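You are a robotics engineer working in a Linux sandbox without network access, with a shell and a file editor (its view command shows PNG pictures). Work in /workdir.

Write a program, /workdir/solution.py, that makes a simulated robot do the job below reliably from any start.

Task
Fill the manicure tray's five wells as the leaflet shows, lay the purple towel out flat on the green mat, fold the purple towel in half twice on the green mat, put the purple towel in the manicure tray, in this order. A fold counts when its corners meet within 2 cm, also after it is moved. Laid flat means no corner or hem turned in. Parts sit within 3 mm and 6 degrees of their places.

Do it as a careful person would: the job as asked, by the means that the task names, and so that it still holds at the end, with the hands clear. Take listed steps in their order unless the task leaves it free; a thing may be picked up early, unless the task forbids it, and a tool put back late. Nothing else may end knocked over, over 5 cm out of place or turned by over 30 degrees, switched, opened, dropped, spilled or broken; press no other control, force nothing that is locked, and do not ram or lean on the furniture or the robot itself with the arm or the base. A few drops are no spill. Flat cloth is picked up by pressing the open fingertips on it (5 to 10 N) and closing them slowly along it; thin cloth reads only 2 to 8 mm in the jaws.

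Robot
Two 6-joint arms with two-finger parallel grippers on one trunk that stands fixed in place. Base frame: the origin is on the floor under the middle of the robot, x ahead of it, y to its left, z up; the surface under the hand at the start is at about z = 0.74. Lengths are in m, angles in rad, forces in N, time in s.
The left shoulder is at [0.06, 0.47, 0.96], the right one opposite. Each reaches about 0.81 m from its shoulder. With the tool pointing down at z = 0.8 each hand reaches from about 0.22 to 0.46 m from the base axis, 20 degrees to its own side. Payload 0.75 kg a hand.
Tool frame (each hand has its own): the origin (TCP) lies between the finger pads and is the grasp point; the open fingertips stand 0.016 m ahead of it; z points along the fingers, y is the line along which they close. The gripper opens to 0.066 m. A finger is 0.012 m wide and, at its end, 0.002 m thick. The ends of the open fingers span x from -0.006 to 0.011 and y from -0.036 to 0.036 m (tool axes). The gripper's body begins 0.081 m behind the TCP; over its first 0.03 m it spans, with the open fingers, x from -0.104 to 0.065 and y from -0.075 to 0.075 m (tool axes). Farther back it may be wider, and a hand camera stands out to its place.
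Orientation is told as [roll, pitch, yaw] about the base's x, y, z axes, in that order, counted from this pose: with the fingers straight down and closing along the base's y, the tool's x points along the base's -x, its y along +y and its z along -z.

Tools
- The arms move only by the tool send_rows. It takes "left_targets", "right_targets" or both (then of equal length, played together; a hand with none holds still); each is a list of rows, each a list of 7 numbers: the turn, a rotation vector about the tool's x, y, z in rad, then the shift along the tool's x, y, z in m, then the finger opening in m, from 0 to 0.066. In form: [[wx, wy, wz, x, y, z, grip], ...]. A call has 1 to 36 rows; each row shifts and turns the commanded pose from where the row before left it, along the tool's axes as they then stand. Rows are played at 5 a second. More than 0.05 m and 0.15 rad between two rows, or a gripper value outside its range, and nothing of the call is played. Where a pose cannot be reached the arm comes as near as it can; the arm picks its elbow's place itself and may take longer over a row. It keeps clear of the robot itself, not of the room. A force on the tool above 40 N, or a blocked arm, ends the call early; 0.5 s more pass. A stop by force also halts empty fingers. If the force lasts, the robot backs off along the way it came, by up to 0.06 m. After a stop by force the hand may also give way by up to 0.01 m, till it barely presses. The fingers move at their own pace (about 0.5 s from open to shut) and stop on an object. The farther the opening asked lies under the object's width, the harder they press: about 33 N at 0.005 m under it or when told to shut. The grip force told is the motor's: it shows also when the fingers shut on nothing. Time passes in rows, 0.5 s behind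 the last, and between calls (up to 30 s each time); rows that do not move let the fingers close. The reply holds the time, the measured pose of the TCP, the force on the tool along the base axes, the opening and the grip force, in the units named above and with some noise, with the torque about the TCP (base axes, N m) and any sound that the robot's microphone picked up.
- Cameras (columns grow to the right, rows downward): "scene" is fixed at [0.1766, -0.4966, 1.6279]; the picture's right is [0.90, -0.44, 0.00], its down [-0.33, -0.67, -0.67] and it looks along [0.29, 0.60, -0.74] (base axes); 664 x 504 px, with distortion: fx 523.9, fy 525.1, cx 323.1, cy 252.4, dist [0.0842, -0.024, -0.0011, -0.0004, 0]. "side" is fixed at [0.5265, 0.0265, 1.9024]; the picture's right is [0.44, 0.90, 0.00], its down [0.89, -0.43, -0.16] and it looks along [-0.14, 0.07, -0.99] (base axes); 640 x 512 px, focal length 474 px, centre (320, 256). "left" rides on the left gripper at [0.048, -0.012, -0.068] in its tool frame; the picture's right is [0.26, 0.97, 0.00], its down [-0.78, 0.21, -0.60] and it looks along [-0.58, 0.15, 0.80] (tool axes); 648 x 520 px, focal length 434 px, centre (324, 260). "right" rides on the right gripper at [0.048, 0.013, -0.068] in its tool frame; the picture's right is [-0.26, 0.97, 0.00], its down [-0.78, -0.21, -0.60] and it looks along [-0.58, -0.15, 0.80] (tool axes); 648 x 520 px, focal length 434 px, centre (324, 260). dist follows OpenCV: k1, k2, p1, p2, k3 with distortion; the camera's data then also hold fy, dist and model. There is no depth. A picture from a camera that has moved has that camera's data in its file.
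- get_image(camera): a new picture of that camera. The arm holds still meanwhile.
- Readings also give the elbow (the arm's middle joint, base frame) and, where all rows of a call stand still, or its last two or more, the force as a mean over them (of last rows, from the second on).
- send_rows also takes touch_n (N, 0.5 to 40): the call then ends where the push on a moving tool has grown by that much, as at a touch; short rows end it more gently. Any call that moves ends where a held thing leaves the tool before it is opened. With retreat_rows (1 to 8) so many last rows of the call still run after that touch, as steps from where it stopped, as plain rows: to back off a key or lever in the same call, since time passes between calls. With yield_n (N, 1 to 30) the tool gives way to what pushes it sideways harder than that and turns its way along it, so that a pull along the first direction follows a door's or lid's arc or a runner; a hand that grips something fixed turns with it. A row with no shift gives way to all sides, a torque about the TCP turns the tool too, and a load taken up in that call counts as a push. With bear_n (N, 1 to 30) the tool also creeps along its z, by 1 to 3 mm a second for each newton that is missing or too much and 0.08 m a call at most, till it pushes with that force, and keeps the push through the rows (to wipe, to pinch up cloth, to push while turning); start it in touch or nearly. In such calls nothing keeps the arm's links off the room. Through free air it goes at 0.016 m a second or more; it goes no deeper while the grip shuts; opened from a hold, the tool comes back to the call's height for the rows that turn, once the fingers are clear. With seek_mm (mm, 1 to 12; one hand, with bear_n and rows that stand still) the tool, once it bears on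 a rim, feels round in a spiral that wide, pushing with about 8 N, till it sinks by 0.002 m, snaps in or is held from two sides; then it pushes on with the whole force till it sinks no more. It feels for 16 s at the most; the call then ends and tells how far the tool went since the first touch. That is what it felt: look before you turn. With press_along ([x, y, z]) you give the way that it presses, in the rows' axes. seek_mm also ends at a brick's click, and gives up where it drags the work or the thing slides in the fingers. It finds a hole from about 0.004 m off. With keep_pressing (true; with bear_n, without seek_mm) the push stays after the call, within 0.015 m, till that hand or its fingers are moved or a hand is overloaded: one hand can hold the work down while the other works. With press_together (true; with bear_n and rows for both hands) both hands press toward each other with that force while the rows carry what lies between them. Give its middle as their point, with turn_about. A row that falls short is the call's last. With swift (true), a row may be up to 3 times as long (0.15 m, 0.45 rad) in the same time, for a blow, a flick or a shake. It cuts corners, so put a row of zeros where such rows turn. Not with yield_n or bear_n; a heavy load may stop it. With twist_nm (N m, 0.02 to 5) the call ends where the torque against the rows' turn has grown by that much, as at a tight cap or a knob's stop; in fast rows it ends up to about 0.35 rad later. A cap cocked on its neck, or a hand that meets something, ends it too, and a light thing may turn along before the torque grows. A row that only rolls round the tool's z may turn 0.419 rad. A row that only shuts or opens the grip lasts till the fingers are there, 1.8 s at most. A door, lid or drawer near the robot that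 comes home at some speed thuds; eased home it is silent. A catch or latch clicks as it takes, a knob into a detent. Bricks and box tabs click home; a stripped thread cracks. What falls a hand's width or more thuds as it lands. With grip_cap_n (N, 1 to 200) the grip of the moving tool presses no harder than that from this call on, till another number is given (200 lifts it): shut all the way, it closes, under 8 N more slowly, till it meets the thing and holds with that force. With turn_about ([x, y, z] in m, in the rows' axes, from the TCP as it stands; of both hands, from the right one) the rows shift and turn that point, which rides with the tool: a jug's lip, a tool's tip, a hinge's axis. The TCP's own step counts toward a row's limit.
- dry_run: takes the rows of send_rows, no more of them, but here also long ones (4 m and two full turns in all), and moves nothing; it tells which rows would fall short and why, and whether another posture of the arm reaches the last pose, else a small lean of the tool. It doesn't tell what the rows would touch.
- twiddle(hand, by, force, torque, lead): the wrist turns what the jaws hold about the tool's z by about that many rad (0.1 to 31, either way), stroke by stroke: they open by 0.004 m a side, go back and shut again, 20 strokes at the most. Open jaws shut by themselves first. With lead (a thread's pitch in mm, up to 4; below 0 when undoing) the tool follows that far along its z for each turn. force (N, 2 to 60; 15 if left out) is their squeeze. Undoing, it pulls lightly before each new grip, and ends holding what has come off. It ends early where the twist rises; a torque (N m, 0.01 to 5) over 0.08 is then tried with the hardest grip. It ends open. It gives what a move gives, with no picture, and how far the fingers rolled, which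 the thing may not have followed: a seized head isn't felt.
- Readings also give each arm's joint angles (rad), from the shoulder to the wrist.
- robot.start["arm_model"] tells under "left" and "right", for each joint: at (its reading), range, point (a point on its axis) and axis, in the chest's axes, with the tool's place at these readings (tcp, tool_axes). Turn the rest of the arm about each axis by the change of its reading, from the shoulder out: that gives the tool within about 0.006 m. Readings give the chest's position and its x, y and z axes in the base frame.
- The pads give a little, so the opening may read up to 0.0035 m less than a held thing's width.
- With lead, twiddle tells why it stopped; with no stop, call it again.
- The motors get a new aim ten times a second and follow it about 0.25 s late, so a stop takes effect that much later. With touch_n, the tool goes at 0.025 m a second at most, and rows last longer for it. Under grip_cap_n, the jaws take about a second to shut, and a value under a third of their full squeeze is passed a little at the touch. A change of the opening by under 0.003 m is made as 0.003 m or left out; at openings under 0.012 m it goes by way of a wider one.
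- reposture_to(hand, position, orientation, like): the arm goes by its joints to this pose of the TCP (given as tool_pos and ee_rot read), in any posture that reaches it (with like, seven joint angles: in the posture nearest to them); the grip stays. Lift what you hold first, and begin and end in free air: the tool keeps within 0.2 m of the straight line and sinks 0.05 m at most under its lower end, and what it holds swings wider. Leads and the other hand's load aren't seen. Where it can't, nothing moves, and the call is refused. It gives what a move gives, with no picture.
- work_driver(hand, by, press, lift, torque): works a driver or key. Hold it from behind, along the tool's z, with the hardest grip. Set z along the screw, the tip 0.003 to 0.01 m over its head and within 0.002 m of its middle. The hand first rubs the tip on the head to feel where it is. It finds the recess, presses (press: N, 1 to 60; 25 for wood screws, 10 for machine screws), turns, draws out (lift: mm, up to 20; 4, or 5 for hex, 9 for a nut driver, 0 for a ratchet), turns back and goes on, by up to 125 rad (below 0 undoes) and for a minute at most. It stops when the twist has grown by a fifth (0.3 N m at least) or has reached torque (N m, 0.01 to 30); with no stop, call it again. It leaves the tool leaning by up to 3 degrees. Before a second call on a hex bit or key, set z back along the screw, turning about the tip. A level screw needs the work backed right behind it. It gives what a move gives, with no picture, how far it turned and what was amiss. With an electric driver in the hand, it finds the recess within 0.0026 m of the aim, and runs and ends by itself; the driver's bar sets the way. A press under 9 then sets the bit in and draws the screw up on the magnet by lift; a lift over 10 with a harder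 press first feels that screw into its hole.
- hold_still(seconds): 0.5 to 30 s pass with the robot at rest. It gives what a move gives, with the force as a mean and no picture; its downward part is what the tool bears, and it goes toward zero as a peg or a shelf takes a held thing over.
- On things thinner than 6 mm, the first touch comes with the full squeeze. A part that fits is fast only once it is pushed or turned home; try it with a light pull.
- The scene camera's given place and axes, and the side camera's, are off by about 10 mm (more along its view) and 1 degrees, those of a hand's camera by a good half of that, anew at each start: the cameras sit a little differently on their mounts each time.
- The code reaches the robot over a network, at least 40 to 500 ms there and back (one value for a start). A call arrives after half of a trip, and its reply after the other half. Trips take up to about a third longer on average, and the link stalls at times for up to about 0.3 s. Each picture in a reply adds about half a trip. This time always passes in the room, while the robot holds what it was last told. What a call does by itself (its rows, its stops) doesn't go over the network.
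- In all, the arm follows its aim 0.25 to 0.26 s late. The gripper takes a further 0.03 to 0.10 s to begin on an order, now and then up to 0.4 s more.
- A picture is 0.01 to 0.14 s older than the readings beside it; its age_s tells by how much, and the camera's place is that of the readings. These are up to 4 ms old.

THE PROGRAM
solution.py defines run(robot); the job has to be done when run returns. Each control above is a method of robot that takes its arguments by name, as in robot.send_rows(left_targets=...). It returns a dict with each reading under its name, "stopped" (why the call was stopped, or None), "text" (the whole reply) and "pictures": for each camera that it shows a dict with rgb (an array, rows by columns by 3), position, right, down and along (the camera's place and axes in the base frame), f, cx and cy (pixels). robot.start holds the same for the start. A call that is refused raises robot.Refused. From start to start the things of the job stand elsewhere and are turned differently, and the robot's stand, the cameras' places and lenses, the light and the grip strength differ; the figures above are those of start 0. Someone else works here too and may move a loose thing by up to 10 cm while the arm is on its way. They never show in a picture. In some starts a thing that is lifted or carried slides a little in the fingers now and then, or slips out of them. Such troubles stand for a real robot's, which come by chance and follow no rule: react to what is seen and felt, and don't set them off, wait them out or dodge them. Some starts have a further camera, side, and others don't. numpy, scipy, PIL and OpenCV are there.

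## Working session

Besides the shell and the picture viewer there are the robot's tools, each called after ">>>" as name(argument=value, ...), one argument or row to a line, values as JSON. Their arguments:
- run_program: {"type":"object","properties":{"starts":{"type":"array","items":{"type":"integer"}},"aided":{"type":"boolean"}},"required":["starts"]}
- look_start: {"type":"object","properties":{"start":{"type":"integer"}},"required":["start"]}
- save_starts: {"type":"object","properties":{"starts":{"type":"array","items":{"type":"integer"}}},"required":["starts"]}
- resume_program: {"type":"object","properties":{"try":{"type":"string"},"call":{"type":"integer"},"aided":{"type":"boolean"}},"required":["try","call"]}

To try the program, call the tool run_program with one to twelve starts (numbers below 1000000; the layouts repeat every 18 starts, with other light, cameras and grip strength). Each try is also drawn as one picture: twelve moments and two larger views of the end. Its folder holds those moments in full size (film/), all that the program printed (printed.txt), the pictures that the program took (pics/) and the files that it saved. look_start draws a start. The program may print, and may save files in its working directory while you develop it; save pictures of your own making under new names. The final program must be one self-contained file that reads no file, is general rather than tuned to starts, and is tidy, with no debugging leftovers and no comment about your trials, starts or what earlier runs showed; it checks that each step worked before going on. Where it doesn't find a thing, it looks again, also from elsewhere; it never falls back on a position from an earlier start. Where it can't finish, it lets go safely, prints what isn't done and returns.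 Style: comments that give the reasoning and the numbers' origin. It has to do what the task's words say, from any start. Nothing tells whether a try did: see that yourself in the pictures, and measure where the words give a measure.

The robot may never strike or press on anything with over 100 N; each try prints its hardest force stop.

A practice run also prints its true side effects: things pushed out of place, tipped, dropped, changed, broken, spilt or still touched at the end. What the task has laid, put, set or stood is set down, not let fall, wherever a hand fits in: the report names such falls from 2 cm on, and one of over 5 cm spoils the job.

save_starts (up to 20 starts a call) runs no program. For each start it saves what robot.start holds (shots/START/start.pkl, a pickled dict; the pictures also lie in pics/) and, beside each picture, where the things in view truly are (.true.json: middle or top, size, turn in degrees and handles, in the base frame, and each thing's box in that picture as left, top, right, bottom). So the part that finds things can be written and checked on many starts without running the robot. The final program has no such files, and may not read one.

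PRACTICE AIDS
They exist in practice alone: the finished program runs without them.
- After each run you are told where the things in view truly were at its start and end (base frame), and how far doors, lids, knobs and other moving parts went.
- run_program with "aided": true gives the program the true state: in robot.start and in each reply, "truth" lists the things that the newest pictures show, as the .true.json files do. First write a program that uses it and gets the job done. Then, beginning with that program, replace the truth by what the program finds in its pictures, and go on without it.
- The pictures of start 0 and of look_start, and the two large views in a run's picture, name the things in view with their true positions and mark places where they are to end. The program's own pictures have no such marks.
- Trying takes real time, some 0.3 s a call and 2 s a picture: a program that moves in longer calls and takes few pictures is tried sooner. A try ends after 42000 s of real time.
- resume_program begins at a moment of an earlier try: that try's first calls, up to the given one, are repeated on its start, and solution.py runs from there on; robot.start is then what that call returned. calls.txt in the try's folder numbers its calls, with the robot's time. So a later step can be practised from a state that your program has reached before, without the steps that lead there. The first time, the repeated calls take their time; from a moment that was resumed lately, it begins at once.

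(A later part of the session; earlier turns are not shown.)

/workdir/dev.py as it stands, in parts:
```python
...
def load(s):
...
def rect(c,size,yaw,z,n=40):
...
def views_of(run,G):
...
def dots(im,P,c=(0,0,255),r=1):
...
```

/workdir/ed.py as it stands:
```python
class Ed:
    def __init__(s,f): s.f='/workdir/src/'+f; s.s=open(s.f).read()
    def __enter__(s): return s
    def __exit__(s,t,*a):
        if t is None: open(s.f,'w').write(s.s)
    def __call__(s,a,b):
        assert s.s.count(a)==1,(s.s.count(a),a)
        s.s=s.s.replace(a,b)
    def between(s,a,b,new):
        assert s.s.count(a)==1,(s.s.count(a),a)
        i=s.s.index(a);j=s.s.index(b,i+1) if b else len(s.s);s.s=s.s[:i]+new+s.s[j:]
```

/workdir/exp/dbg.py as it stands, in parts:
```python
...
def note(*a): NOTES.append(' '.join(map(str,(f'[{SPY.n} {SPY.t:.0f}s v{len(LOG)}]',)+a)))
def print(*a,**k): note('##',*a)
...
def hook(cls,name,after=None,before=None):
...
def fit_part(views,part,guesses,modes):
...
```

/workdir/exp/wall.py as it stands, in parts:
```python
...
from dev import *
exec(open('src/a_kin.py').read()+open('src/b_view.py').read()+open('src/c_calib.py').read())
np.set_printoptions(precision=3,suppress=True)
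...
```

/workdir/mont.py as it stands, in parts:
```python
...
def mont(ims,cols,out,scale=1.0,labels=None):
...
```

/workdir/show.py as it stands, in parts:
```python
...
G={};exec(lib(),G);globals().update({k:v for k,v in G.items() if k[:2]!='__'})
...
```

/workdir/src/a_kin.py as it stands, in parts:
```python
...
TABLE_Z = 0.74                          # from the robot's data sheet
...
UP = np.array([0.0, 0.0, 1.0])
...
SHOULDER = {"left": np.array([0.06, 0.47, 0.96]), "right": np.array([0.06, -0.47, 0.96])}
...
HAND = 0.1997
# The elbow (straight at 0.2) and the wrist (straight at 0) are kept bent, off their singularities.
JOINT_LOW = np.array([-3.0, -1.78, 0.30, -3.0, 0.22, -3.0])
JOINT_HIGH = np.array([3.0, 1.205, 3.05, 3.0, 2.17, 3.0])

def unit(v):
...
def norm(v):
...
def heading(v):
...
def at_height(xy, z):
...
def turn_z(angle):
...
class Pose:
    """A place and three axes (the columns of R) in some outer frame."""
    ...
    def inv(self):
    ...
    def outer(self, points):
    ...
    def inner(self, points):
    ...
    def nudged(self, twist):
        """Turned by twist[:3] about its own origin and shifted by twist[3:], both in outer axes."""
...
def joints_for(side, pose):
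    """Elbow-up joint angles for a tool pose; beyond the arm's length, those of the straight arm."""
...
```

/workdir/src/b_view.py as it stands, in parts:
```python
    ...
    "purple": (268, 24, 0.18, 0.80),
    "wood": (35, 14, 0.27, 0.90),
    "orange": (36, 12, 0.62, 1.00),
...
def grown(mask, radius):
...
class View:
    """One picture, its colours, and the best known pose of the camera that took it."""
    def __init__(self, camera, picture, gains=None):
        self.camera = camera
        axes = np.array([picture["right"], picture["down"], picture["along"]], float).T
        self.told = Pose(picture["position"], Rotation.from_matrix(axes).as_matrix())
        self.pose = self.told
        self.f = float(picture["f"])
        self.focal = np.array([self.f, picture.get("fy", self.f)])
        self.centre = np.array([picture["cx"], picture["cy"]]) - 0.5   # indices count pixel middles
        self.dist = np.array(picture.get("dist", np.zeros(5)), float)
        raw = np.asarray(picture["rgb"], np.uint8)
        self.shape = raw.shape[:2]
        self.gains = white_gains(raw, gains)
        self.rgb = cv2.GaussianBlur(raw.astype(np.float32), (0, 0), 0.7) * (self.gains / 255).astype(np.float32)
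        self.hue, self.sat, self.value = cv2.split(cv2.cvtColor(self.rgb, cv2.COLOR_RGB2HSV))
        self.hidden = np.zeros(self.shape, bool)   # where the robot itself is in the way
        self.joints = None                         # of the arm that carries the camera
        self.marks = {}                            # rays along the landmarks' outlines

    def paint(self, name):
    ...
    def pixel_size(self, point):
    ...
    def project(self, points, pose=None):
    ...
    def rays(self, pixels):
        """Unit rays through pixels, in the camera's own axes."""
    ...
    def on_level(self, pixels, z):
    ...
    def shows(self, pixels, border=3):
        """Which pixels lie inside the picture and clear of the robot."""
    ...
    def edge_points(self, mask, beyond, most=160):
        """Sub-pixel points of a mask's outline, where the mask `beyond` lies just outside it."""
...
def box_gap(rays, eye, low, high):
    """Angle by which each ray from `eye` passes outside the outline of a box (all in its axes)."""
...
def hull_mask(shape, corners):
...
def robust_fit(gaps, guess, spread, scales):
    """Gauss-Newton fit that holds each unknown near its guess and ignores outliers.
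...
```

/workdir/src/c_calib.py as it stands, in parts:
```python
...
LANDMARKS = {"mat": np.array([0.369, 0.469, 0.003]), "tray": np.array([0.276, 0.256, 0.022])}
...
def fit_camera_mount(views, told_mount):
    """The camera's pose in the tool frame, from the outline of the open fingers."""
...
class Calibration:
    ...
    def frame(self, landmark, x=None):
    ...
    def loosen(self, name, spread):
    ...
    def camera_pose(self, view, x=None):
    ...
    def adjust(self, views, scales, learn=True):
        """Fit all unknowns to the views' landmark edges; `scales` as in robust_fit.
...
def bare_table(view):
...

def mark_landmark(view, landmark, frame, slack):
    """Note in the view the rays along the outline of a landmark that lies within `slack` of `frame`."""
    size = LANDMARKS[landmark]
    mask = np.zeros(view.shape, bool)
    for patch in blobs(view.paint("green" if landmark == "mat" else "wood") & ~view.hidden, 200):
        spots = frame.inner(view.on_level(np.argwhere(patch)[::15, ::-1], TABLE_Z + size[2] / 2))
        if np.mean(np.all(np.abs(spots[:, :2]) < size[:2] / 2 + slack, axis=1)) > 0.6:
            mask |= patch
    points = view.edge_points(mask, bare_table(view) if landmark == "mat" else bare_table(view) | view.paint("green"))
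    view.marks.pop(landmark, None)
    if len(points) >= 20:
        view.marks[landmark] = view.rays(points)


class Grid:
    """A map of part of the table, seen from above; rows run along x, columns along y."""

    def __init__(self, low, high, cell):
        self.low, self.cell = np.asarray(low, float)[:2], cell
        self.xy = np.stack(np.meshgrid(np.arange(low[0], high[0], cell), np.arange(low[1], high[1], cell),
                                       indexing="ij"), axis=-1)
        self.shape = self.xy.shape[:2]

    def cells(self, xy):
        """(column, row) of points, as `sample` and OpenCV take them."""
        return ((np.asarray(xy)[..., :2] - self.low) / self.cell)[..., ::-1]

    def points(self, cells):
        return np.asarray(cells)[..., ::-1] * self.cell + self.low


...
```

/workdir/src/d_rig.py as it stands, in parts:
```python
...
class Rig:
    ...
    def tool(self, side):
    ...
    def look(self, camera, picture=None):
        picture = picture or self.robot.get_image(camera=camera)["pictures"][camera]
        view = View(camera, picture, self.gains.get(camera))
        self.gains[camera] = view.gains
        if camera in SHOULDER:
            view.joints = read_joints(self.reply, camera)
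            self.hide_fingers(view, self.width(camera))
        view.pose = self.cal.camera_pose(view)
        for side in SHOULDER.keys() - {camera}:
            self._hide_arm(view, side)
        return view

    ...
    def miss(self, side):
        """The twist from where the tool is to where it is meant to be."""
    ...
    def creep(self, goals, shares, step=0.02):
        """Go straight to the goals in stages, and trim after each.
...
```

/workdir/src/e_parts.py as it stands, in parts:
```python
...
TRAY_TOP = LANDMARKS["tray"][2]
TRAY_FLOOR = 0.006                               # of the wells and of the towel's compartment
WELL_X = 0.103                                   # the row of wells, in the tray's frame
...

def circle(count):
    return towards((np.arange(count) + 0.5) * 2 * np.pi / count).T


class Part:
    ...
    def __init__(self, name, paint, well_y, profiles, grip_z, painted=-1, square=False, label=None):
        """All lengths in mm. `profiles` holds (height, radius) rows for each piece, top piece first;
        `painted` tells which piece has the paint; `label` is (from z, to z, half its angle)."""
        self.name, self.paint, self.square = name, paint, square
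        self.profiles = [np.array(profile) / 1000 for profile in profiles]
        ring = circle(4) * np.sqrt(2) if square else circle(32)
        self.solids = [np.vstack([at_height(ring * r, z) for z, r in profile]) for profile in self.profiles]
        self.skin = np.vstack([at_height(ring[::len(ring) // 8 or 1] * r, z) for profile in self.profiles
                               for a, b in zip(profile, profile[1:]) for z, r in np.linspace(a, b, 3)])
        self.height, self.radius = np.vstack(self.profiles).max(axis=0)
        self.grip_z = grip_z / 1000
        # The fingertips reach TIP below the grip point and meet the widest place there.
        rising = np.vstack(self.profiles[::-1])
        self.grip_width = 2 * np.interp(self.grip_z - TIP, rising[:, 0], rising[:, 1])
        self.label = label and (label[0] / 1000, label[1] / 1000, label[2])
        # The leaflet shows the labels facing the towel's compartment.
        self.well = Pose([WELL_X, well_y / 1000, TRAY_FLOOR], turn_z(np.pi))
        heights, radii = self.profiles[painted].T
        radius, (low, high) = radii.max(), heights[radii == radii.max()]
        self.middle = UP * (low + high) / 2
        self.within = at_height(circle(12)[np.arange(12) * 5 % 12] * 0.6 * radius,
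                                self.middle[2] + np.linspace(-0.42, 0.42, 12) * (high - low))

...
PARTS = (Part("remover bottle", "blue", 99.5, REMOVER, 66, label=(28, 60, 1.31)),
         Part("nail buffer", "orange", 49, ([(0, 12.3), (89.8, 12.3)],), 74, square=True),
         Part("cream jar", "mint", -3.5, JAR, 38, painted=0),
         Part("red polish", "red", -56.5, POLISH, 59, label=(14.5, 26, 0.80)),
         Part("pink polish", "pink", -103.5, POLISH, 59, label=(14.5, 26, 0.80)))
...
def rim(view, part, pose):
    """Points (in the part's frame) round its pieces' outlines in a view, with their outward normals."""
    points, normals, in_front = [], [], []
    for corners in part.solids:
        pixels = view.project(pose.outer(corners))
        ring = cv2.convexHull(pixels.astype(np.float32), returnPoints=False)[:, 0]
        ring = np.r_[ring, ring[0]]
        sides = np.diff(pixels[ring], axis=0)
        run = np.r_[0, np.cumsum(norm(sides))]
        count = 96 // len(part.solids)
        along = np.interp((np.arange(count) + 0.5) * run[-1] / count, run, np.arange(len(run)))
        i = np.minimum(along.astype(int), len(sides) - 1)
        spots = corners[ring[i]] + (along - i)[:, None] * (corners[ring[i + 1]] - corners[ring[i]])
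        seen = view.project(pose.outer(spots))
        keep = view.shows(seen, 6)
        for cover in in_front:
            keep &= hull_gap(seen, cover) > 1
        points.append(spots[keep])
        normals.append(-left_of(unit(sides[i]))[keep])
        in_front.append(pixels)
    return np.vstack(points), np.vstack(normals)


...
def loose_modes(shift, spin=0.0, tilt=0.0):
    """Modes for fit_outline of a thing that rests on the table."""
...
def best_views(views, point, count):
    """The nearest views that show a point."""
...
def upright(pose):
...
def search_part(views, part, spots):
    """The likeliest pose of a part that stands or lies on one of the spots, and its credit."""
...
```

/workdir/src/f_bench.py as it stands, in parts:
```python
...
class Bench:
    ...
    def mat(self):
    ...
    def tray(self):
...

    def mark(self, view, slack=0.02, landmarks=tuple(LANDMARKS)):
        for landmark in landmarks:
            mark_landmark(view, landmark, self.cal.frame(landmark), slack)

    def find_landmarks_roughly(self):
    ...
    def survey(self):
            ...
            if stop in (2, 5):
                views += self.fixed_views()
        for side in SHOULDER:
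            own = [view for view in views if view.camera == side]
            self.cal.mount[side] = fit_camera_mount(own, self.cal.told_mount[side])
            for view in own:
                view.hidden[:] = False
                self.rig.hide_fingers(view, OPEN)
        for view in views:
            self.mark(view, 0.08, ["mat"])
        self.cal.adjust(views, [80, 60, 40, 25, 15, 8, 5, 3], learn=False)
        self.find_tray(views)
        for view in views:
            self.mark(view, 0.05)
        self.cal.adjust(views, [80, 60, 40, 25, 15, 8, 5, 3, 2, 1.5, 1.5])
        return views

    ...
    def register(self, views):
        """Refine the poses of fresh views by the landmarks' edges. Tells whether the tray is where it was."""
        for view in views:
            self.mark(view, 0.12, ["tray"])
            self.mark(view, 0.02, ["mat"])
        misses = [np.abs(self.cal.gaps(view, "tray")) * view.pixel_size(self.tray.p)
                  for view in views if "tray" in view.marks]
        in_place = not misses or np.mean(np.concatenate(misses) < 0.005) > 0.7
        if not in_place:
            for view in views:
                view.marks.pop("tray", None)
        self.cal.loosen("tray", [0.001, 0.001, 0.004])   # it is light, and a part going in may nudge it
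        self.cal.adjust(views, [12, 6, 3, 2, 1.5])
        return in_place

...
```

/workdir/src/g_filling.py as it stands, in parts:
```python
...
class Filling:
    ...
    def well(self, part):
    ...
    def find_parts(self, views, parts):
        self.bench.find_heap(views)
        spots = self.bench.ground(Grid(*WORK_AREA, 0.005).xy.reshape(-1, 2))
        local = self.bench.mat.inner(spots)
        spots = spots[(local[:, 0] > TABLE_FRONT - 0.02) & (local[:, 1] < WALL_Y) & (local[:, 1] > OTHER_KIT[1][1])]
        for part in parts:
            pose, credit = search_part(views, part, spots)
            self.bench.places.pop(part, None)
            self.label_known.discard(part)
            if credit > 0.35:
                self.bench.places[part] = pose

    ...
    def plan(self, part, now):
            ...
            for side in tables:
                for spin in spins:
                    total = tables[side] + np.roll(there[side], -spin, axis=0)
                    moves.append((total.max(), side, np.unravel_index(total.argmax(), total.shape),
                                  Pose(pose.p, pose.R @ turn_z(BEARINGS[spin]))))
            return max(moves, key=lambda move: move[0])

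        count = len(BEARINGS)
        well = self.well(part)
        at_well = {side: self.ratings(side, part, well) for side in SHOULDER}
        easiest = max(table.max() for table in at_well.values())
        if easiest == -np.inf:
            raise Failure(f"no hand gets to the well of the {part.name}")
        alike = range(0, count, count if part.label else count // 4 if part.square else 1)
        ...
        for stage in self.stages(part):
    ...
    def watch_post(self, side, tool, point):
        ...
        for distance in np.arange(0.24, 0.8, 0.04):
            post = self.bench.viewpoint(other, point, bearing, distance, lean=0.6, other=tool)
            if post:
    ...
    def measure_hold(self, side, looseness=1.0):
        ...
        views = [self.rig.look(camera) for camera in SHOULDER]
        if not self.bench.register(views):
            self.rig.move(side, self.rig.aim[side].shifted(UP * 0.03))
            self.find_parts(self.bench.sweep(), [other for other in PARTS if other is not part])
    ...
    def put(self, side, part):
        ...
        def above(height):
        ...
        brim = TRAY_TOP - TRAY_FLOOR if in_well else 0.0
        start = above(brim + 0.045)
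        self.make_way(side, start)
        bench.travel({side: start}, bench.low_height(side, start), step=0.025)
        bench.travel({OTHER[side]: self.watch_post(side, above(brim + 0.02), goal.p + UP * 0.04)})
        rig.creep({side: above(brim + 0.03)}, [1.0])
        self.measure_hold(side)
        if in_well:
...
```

View /workdir/v/m.png

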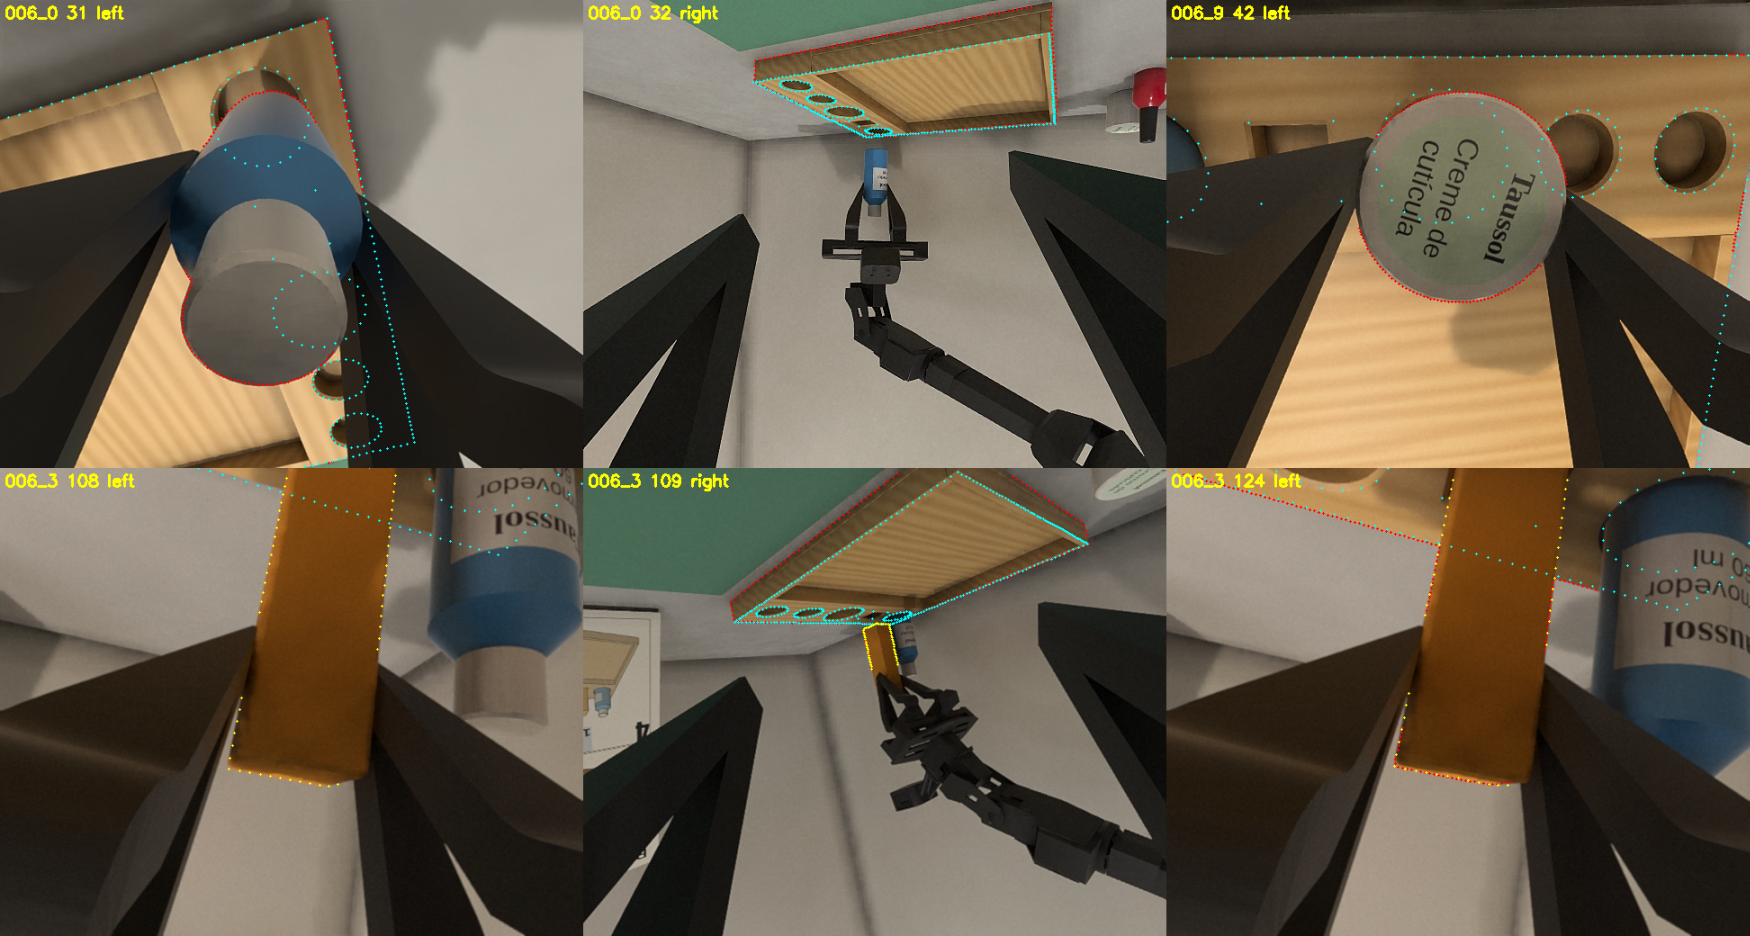

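```bash
cd /workdir && rm -f v/m.png; python3 - <<'E'
from show import *
np.set_printoptions(precision=2,suppress=True,linewidth=200)
c=[]
for r,n in (('006_start0',45),('006_start3',60),('006_start9',50)):
    V=views_of(r,G)
    for i in range(4,n):
        e=V.log[i]
        if e['cam']!='left':continue
        x=V.log[n]['x'][e['slot']['tray']];fr=Pose(at_height(x,.74),turn_z(x[2]));v=V[i]
        w=fr.outer([[.103,y,.022] for y in (-.1,-.05,0,.05,.1)])
        if v.shows(v.project(w),10).all(): c.append((v.pixel_size(w[2]),r,i,v,fr))
c.sort(key=lambda t:t[0]);ims=[]
for s,r,i,v,fr in c[:5]:
    mark_landmark(v,'tray',fr,.02);size=LANDMARKS['tray']
    def gaps(t):
        eye=fr.inv()@v.pose.nudged(t);return v.f*box_gap(v.marks['tray']@eye.R.T,eye.p,size*[-.5,-.5,0],size*[.5,.5,1])
    t,g=robust_fit(gaps,np.zeros(6),[.002]*3+[.001]*3,[6,4,2,1,1,1]);v.pose=v.pose.nudged(t);print(r,i,s*1000,t*1000,np.median(abs(g)),fr.inner(v.pose.p))
    Y,X=np.meshgrid(np.arange(.135,-.135,-1/7000),np.arange(.142,.072,-1/7000))
    px=v.project(fr.outer(np.stack([X,Y,0*X+.022],-1))).astype(np.float32)
    im=cv2.remap(v.bgr,px[...,0],px[...,1],cv2.INTER_CUBIC)
    for p in PARTS:
        q=p.well.p[:2]+(rect(np.zeros(2),[.028,.028],0,0,8)[:,:2] if p.square else circle(32)*(round(p.radius*2000)/2000+.0015))
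        dots(im,np.c_[(.135-q[:,1])*7000,(.142-q[:,0])*7000],(255,255,0),1)
    q=rect(np.zeros(2),size,0,0,60);dots(im,np.c_[(.135-q[:,1])*7000,(.142-q[:,0])*7000],(255,255,0),1)
    ims.append(im)
cv2.imwrite('v/m.png',np.vstack(ims[:4]))
E
```

```text
006_start9 8 0.8411987821731296 [-0.53 -1.26  0.88 -0.33  1.67 -0.39] 0.19534235928070273 [-0.05  0.27  0.22]
006_start0 16 0.8505280185160807 [ 1.28 -0.43  0.86 -0.02  0.51 -0.19] 0.09059269850687426 [-0.13  0.1   0.29]
006_start3 16 0.8603449153822789 [ 2.31 -1.17  0.25 -0.01  1.38 -0.46] 0.10429285848225503 [-0.14  0.12  0.28]
006_start0 4 0.860526417780527 [ 1.43 -0.13  1.4   0.36  0.83 -0.19] 0.12180939811672317 [-0.05 -0.16  0.32]
006_start9 6 0.9102403060064531 [ 0.67 -0.24  1.12 -0.23  1.76 -0.28] 0.13045309445056683 [-0.06  0.14  0.35]
```

View /workdir/v/m.png

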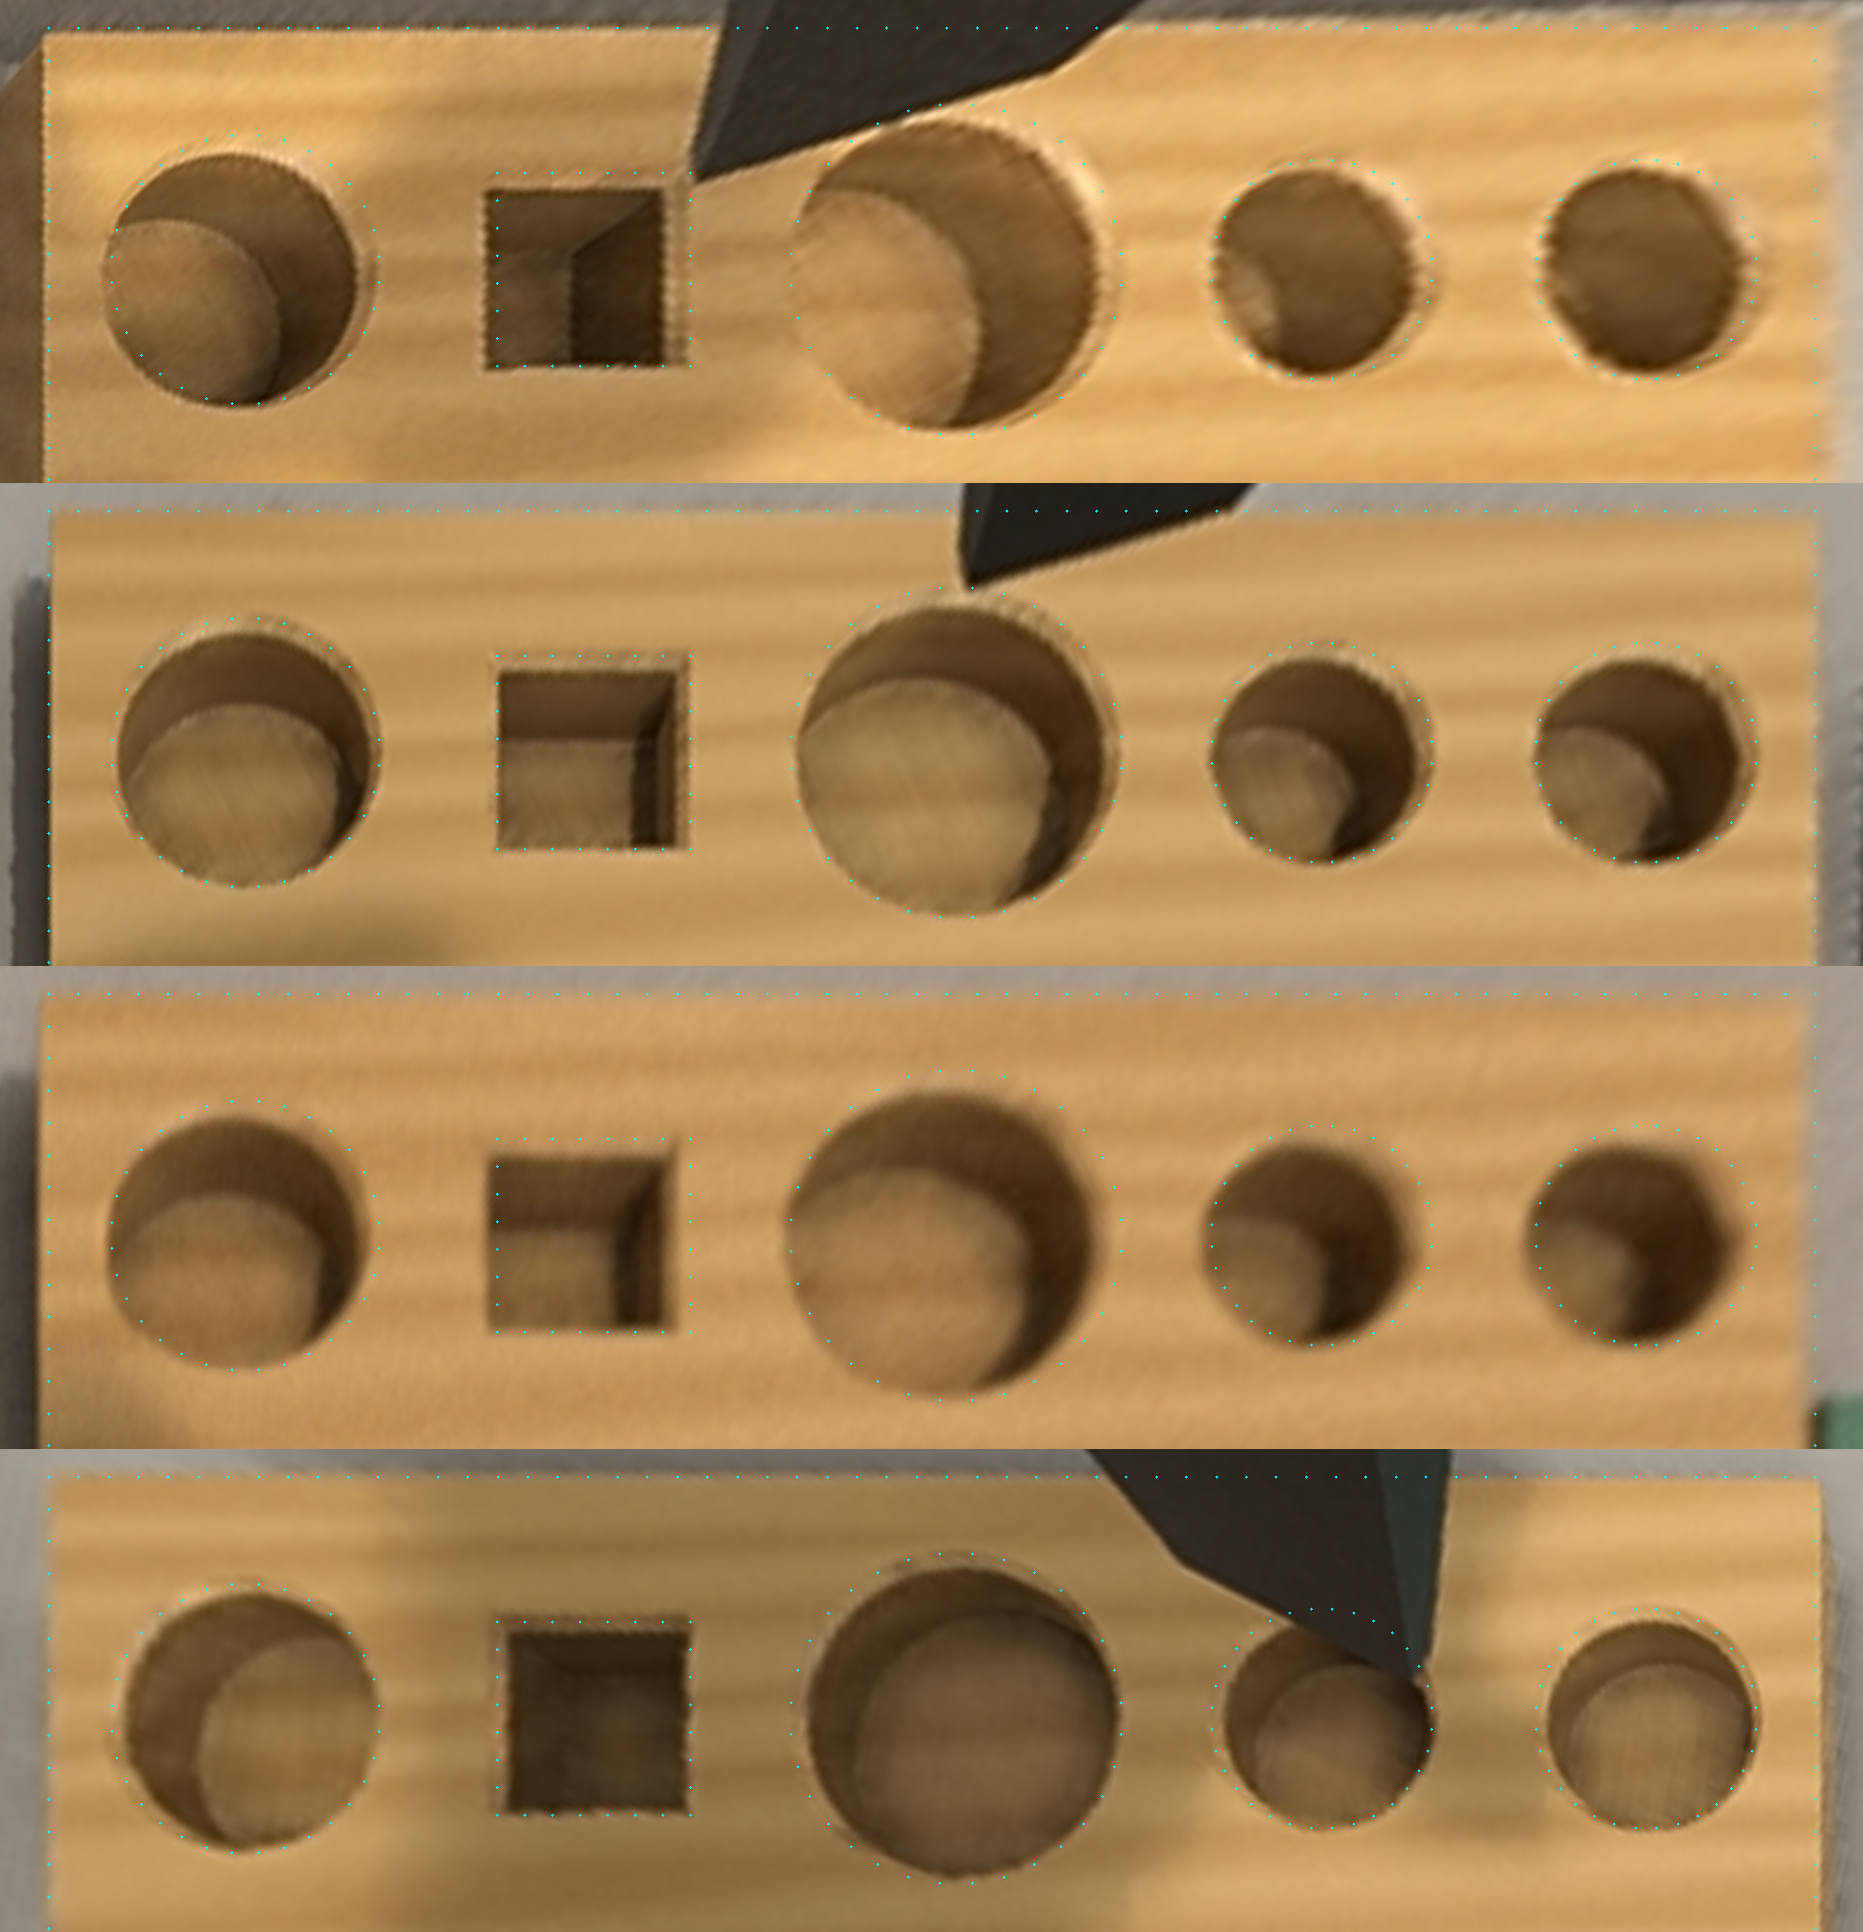

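```bash
cd /workdir && rm -f v/m.png; python3 - <<'E'
from show import *
np.set_printoptions(precision=2,suppress=True,linewidth=200)
ims=[]
for r,i,n in (('006_start9',8,26),('006_start3',16,27),('006_start0',4,27)):
    V=views_of(r,G);e=V.log[i]
    x=V.log[n+1]['x'][e['slot']['tray']];fr=Pose(at_height(x,.74),turn_z(x[2]));v=V[i]
    mark_landmark(v,'tray',fr,.02);size=LANDMARKS['tray']
    def gaps(t):
        eye=fr.inv()@v.pose.nudged(t);return v.f*box_gap(v.marks['tray']@eye.R.T,eye.p,size*[-.5,-.5,0],size*[.5,.5,1])
    t,g=robust_fit(gaps,np.zeros(6),[.02]*3+[.01]*3,[6,4,2,1,1,1]);print(r,i,x*1000,t*1000,np.percentile(abs(g),[50,90]),np.percentile(abs(gaps(t*0)),[50,90]))
    im=v.bgr.copy()
    for q,a in zip(v.project(v.pose.outer(v.marks['tray'])),g): dots(im,q,(0,0,255) if a>.3 else (255,0,0) if a<-.3 else (0,255,0),2)
    ims.append(im)
mont(ims,3,'v/m.png')
E
```

```text
006_start9 8 [ 640.38  479.64 1548.27] [-8.25 -0.42 -5.21 -0.29  3.17  0.26] [0.15 0.39] [0.25 0.79]
006_start3 16 [650.49 450.84  -4.75] [  3.48 -12.63   1.47  -3.58  -2.25  -3.23] [0.1  0.67] [0.22 1.32]
006_start0 4 [510.85 554.2   18.78] [ 2.02  1.76  0.61  0.96 -0.58 -0.16] [0.11 0.29] [0.26 0.48]
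```

View /workdir/v/m.png

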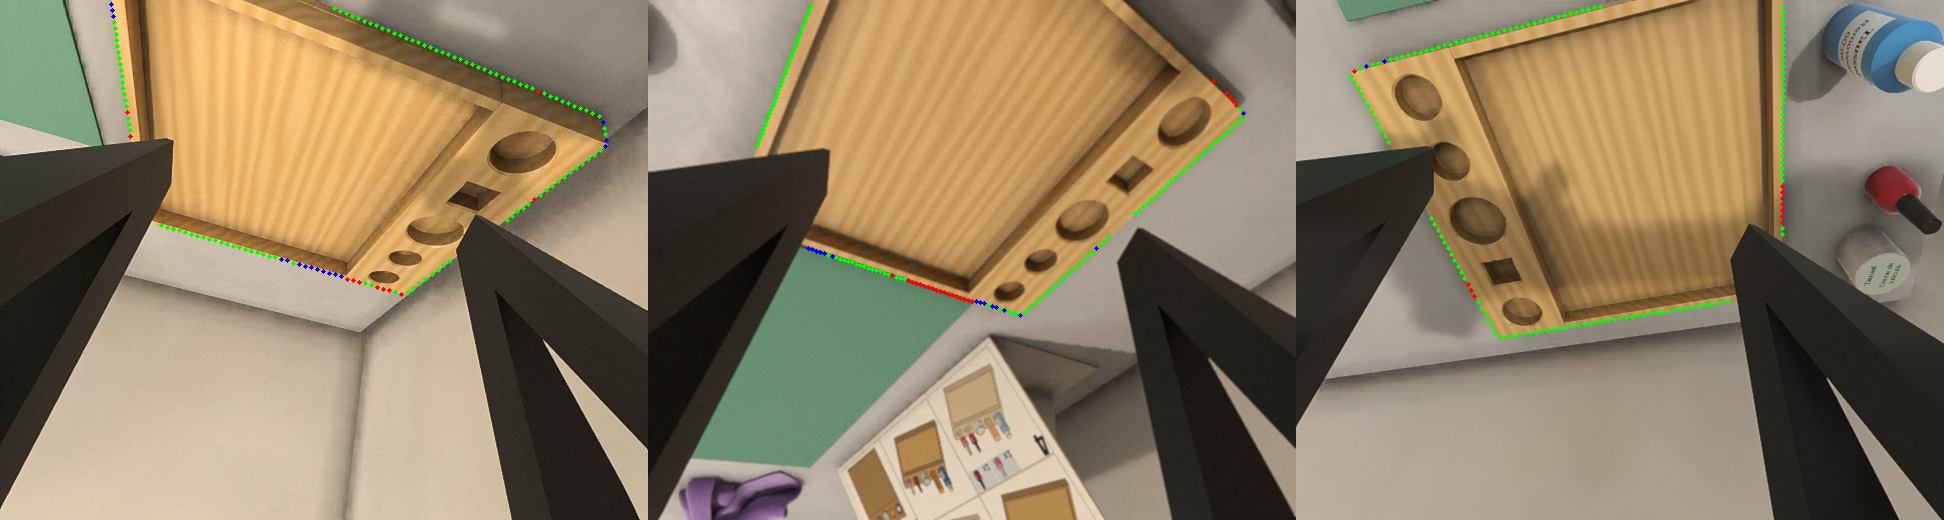

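```bash
cd /workdir && python3 - <<'E'
from ed import Ed
with Ed('c_calib.py') as r:
    r('''
# Cross sections of a finger''','''BLOCKS = {"mat": [(LANDMARKS["mat"] * [-0.5, -0.5, 0], LANDMARKS["mat"] * [0.5, 0.5, 1])],
          "tray": [((-0.138, -0.128, 0), (0.138, 0.128, 0.020)),    # the walls round the compartment
                   ((0.068, -0.128, 0), (0.138, 0.128, 0.022))]}    # the bar with the wells

# Cross sections of a finger''')
    r('''        size = LANDMARKS[landmark]
        return view.f * box_gap(view.marks[landmark] @ eye.R.T, eye.p, size * [-0.5, -0.5, 0], size * [0.5, 0.5, 1])
''','''        return view.f * outline_gap(view.marks[landmark], eye, landmark)
''')
    r('''class Calibration:''','''def outline_gap(rays, eye, landmark):
    """Angle by which a camera's rays pass outside a landmark; `eye` is its pose in that one's frame."""
    return np.min([box_gap(rays @ eye.R.T, eye.p, *block) for block in BLOCKS[landmark]], axis=0)


class Calibration:''')
E
cat > exp/t5.py <<'E'
from show import *
np.set_printoptions(precision=2,suppress=True,linewidth=200)
import copy
for r,s in (('006_start9',9),('006_start3',3),('006_start0',0)):
    V=views_of(r,G);st,T=load(s);cal=Calibration(st);cal.x=V.log[26]['x'].copy();x0=cal.x.copy()
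    vs=[V[i] for i in range(4,26)]
    for side in SHOULDER: cal.mount[side]=fit_camera_mount([View(side,dict(v.e['pic'],rgb=v.bgr[:,:,::-1]),v.gains) for v in vs if v.camera==side],cal.told_mount[side])
    for v in vs:
        for l in LANDMARKS: mark_landmark(v,l,cal.frame(l),.03)
    for h,gx,gy in ((.022,0,0),(.021,0,0),(.02,0,0),(.019,0,0),(.018,0,0),(.02,.0003,.0003),(.02,-.0003,-.0003)):
        G['BLOCKS']['tray']=[((-0.138-gx, -0.128-gy, 0), (0.138+gx, 0.128+gy, h)),((0.068, -0.128-gy, 0), (0.138+gx, 0.128+gy, 0.022))]
        c=copy.deepcopy(cal);c.x[:-6]=0;c.adjust(vs,[80,40,20,8,4,2,1.5,1.5])
        g=np.abs(np.concatenate([c.gaps(v,'tray') for v in vs if 'tray' in v.marks and v.camera=='left']))
        W=c.frame('mat')@Pose(at_height(T['green matT']['top'],.74),np.eye(3)).inv();t=W.inv()@c.frame('tray')
        print(r,h,gx,np.percentile(g,[50,75,90])*10,(t.p-T['manicure tray']['centre'])[:2]*1000,'%.2f'%(np.degrees(heading(t.R[:,0]))-T['manicure tray']['yaw']))
E
python3 - < exp/t5.py
```

```text
006_start9 0.022 0 [1.47 2.68 4.58] [0.67 0.77] 0.37
006_start9 0.021 0 [1.29 2.36 3.52] [0.98 0.55] 0.41
006_start9 0.02 0 [1.76 3.16 4.88] [1.31 0.31] 0.44
006_start9 0.019 0 [2.4  4.82 7.29] [1.65 0.08] 0.45
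006_start9 0.018 0 [ 2.93  6.36 10.2 ] [ 1.97 -0.13] 0.44
006_start9 0.02 0.0003 [1.49 2.89 4.52] [1.46 0.62] 0.44
006_start9 0.02 -0.0003 [2.03 3.49 5.4 ] [1.18 0.  ] 0.44
006_start3 0.022 0 [1.42 2.68 4.14] [0.65 0.13] 0.11
006_start3 0.021 0 [1.4  2.64 4.42] [ 0.48 -0.05] 0.11
006_start3 0.02 0 [1.79 3.15 5.49] [ 0.29 -0.24] 0.12
006_start3 0.019 0 [2.25 4.18 6.89] [ 0.11 -0.41] 0.12
006_start3 0.018 0 [2.89 5.14 9.73] [-0.03 -0.58] 0.13
006_start3 0.02 0.0003 [1.62 3.01 5.4 ] [0.47 0.07] 0.13
006_start3 0.02 -0.0003 [1.94 3.43 5.73] [ 0.12 -0.54] 0.10
006_start0 0.022 0 [1.25 2.33 3.66] [1.09 0.56] 0.28
006_start0 0.021 0 [1.29 2.43 3.97] [0.88 0.41] 0.31
006_start0 0.02 0 [1.55 3.32 5.78] [0.66 0.26] 0.35
006_start0 0.019 0 [1.93 4.77 8.41] [0.44 0.11] 0.39
006_start0 0.018 0 [ 2.33  5.91 13.11] [ 0.24 -0.04] 0.43
006_start0 0.02 0.0003 [1.72 3.28 5.84] [0.78 0.56] 0.36
006_start0 0.02 -0.0003 [1.68 3.43 5.87] [ 0.54 -0.05] 0.34
```

```bash
cd /workdir && python3 - <<'E'
from ed import Ed
with Ed('c_calib.py') as r:
    r.between('BLOCKS = {','\n# Cross sections','')
    r('''    return np.min([box_gap(rays @ eye.R.T, eye.p, *block) for block in BLOCKS[landmark]], axis=0)
''','''    size = LANDMARKS[landmark]
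    return box_gap(rays @ eye.R.T, eye.p, size * [-0.5, -0.5, 0], size * [0.5, 0.5, 1])
''')
from show import *
np.set_printoptions(precision=2,suppress=True,linewidth=200)
V=views_of('006_start3',G)
for i in (23,25,29,30,31,35,39): e=V.log[i];print(i,e['cam'],e['joints'],e['tools']['right'][0],joints_for('right',Pose(*e['tools']['right'][:2])))
st,T=load(3);print([j['range'] for j in st['arm_model']['right']['joints']] if 'joints' in st['arm_model']['right'] else st['arm_model']['right'])
E
grep -h '!!' runs/006*/printed.txt | cut -c1-400 | head -5
```

```text
23 right [0.93 0.47 1.19 0.   1.49 1.92] [ 0.35 -0.08  0.97] [0.93 0.47 1.19 0.   1.49 1.92]
25 right [ 0.6  -0.01  1.74  0.    1.43 -0.9 ] [ 0.35 -0.27  1.01] [ 0.61 -0.01  1.74  0.    1.43 -0.89]
29 left [-0.2   0.42  1.88 -0.05  0.85 -1.1 ] [ 0.35 -0.28  1.01] [ 0.6  -0.    1.75 -0.01  1.43 -0.91]
30 left [ 0.84  0.77  1.09 -0.04  1.29 -0.77] [ 0.32 -0.03  0.87] [ 1.07  0.35  2.11 -2.7   0.29  3.06]
31 right [ 1.09  0.34  2.1  -2.65  0.28  3.05] [ 0.32 -0.03  0.87] [ 1.07  0.35  2.11 -2.7   0.29  3.06]
35 right [0.74 0.08 1.55 0.01 1.5  0.64] [ 0.34 -0.22  1.03] [0.73 0.09 1.58 0.   1.5  0.62]
39 right [ 1.08  0.34  2.11 -2.66  0.26  3.06] [ 0.32 -0.04  0.87] [ 1.07  0.36  2.11 -2.71  0.28  3.08]
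{'at': [1.05715, 0.281, 0.0, 1.15384, 0.00297, 1.72299, 1.05121], 'range': [[-3.05433, 3.05433], [-1.81514, 1.22173], [0.0, 0.0], [0.03491, 3.10669], [-3.05433, 3.05433], [-1.8326, 2.19911], [-3.05433, 3.05433]], 'point': [[0.06, -0.47, -0.0481], [0.06, -0.47, 0.0], [0.06, -0.47, 0.0], [0.129, -0.3477, 0.2717], [0.2264, -0.1751, 0.2988], [0.2751, -0.0888, 0.3124], [0.2739, -0.0902, 0.2076]], 'axis': [[0.0, 0.0, 1.0], [-0.871, 0.4914, 0.0], [0.0, 0.0, 0.0], [-0.871, 0.4914, 0.0], [0.4868, 0.8629, 0.1356], [-0.8712, 0.491, 0.003], [-0.0106, -0.0127, -0.9999]], 'slides': [False, False, False, False, False, False, False], 'tcp': [0.273, -0.0914, 0.1127], 'tool_axes': [[-0.9999, -0.0055, 0.0099], [-0.0056, 0.9999, -0.0127], [-0.0098, -0.0127, -0.9999]]}
[47 86s v30] !! send_rows None {'right hand out of reach, approached as far as the arm can': 'row 18 (row 18: joint 6 at its end (1 is at the shoulder); short by 0.034 m and 0.052 rad)'}
[68 117s v38] !! send_rows None {'right hand out of reach, approached as far as the arm can': 'row 15 (row 15: joint 6 at its end (1 is at the shoulder); short by 0.034 m and 0.052 rad)'}
```

```bash
cd /workdir && python3 - <<'E'
from ed import Ed
with Ed('a_kin.py') as r:
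    r('''are kept bent, off their singularities.
JOINT_LOW = np.array([-3.0, -1.78, 0.30, -3.0, 0.22, -3.0])
JOINT_HIGH = np.array([3.0, 1.205, 3.05, 3.0, 2.17, 3.0])''','''are kept bent, off their singularities,
# and the forearm is not rolled over.
JOINT_LOW = np.array([-3.0, -1.78, 0.30, -1.8, 0.22, -3.0])
JOINT_HIGH = np.array([3.0, 1.205, 3.05, 1.8, 2.17, 3.0])''')
with Ed('b_view.py') as r:
    r('"wood": (35, 14, 0.27, 0.90)','"wood": (35, 14, 0.27, 0.69)')
    r('''        self.marks = {}  ''','''        self.tray = None                           # its frame; it hides the feet of parts in the wells
        self.marks = {}  ''')
with Ed('c_calib.py') as r:
    r('''def mark_landmark(view, landmark, frame, slack):
    """Note in the view the rays along the outline of a landmark that lies within `slack` of `frame`."""
''','''def mark_landmark(view, landmark, frame, slack, clutter=False):
    """Note in the view the rays along the outline of a landmark that lies within `slack` of `frame`.

    `clutter` masks the things whose own outlines must not be taken for it.
    """
''')
    r('''    points = view.edge_points(mask, bare_table(view) if landmark == "mat" else bare_table(view) | view.paint("green"))
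''','''    ground = bare_table(view) if landmark == "mat" else bare_table(view) | view.paint("green")
    points = view.edge_points(mask, ground & np.logical_not(clutter))
''')
    r('''class Grid:''','''def tray_votes(view, frame, clutter):
    """For pixels 4 to 20 mm inside and outside the tray's expected outline, whether they bear it out."""
    pixels = np.argwhere(~(view.hidden | clutter)[::5, ::5]) * 5
    rows, columns = pixels.T
    spots = view.on_level(pixels[:, ::-1], TABLE_Z)
    gaps = outline_gap(view.rays(pixels[:, ::-1]), frame.inv() @ view.pose, "tray") * norm(spots - view.pose.p)
    wood, ground = view.paint("wood")[rows, columns], (bare_table(view) | view.paint("green"))[rows, columns]
    telling = (np.abs(np.abs(gaps) - 0.012) < 0.008) & (wood | ground) & (norm(spots - frame.p) < 0.3)
    return (wood == (gaps < 0))[telling]


class Grid:''')
with Ed('d_rig.py') as r:
    r('''        view.pose = self.cal.camera_pose(view)
''','''        view.pose, view.tray = self.cal.camera_pose(view), self.cal.frame("tray")
''')
with Ed('e_parts.py') as r:
    r.between('TRAY_FLOOR = ','\n\ndef circle','''COMPARTMENT = ((-0.130, -0.12), (0.068, 0.12))   # for the towel, in the tray's frame
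TRAY_FLOOR = 0.006                               # of that compartment
WELL_X, WELL_FLOOR = 0.103, 0.008                # the row of wells
''')
    r('well_y / 1000, TRAY_FLOOR]','well_y / 1000, WELL_FLOOR]')
    r('''        keep = view.shows(seen, 6)
''','''        sunk = np.all(np.abs(view.tray.inner(pose.outer(spots))) < LANDMARKS["tray"] * [0.5, 0.5, 1], axis=1)
        keep = view.shows(seen, 6) & ~(sunk & upright(pose))
''')
with Ed('f_bench.py') as r:
    r('''    def mark(self, view, slack=0.02, landmarks=tuple(LANDMARKS)):
        for landmark in landmarks:
            mark_landmark(view, landmark, self.cal.frame(landmark), slack)
''','''    def clutter(self, view):
        """Where the parts are in a view, with a margin."""
        poses = {**self.places, **{part: self.rig.tool(side) @ held for side, (part, held) in self.loads.items()}}
        mask = np.zeros(view.shape, bool)
        for part, pose in poses.items():
            points = pose.outer(part.skin + 0.005 * unit((part.skin - UP * part.height / 2) / [1, 1, 3]))
            if view.pose.inner(points)[:, 2].min() > 0.01:
                mask |= hull_mask(view.shape, view.project(points))
        return grown(mask, 5)

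    def mark(self, view, slack=0.02, landmarks=tuple(LANDMARKS)):
        clutter = self.clutter(view)
        for landmark in landmarks:
            mark_landmark(view, landmark, self.cal.frame(landmark), slack, clutter)
''')
    r.between('''        for view in views:
            self.mark(view, 0.12, ["tray"])''','''        self.cal.loosen("tray", [0.001''','''        votes = [tray_votes(view, self.tray, self.clutter(view)) for view in views]
        in_place = sum(np.sum(~vote) for vote in votes) < 30 + 0.08 * sum(map(len, votes))
        for view in views:
            self.mark(view, landmarks=LANDMARKS if in_place else ["mat"])
''')
    r('''                self.mark(view, 0.05)
            self.cal.adjust(views, [40''','''                self.mark(view, 0.05)
                view.tray = self.tray
            self.cal.adjust(views, [40''')
with Ed('g_filling.py') as r:
    r('''            pose, credit = search_part(views, part, spots)
''','''            well = self.well(part)
            pose, credit = fit_part(best_views(views, well.outer(part.middle), 4), part, [well], loose_modes(0.001))
            if credit < 0.7:
                pose, credit = max((pose, credit), search_part(views, part, spots), key=lambda fit: fit[1])
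''')
    r('lean=0.6, other=tool','lean=0.4, other=tool')
    r('''        start = above(brim + 0.045)
''','''        start = above(brim + 0.06)
''')
    r('''        rig.creep({side: above(brim + 0.03)}, [1.0])
''','''        rig.creep({side: above(brim + 0.028)}, [0.7, 1.0])
''')
    r('''        if not self.bench.register(views):
            self.rig.move''','''        if not self.bench.register(views) and norm(self.rig.aim[side].p - self.bench.tray.p) < 0.25:
            self.rig.move''')
E
sed -i 's/v.joints=e\[.joints.\];/v.joints=e["joints"];x=e["x"][e["slot"]["tray"]];v.tray=G["Pose"]([x[0],x[1],.74],G["turn_z"](x[2]));/' dev.py
cat >> exp/dbg.py <<'E'
def _mv(s,r,paths,step=0.03,*a):
    if step<=0.01 and VERB: note('   miss',*[s.miss(k)*1000 for k in paths])
VERB=[1]
hook(Rig,'follow',_mv)
def _tr(s,r,views):
    W=s.mat@Pose(at_height(TRUTH['green matT']['top'],.74),np.eye(3)).inv() if TRUTH else None
    for v in views: v.entry['x']=s.cal.x.copy()
    if W and VERB:
        t=W.inv()@s.tray;tt=TRUTH['manicure tray'];note('   reg',r,'tray err',(t.p-tt['centre'])[:2]*1000,'%.1f'%(np.degrees(heading(t.R[:,0]))-tt['yaw']),tt['centre'])
hook(Bench,'register',_tr)
E
./mk.sh e4
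```

```text
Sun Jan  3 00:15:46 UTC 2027
```

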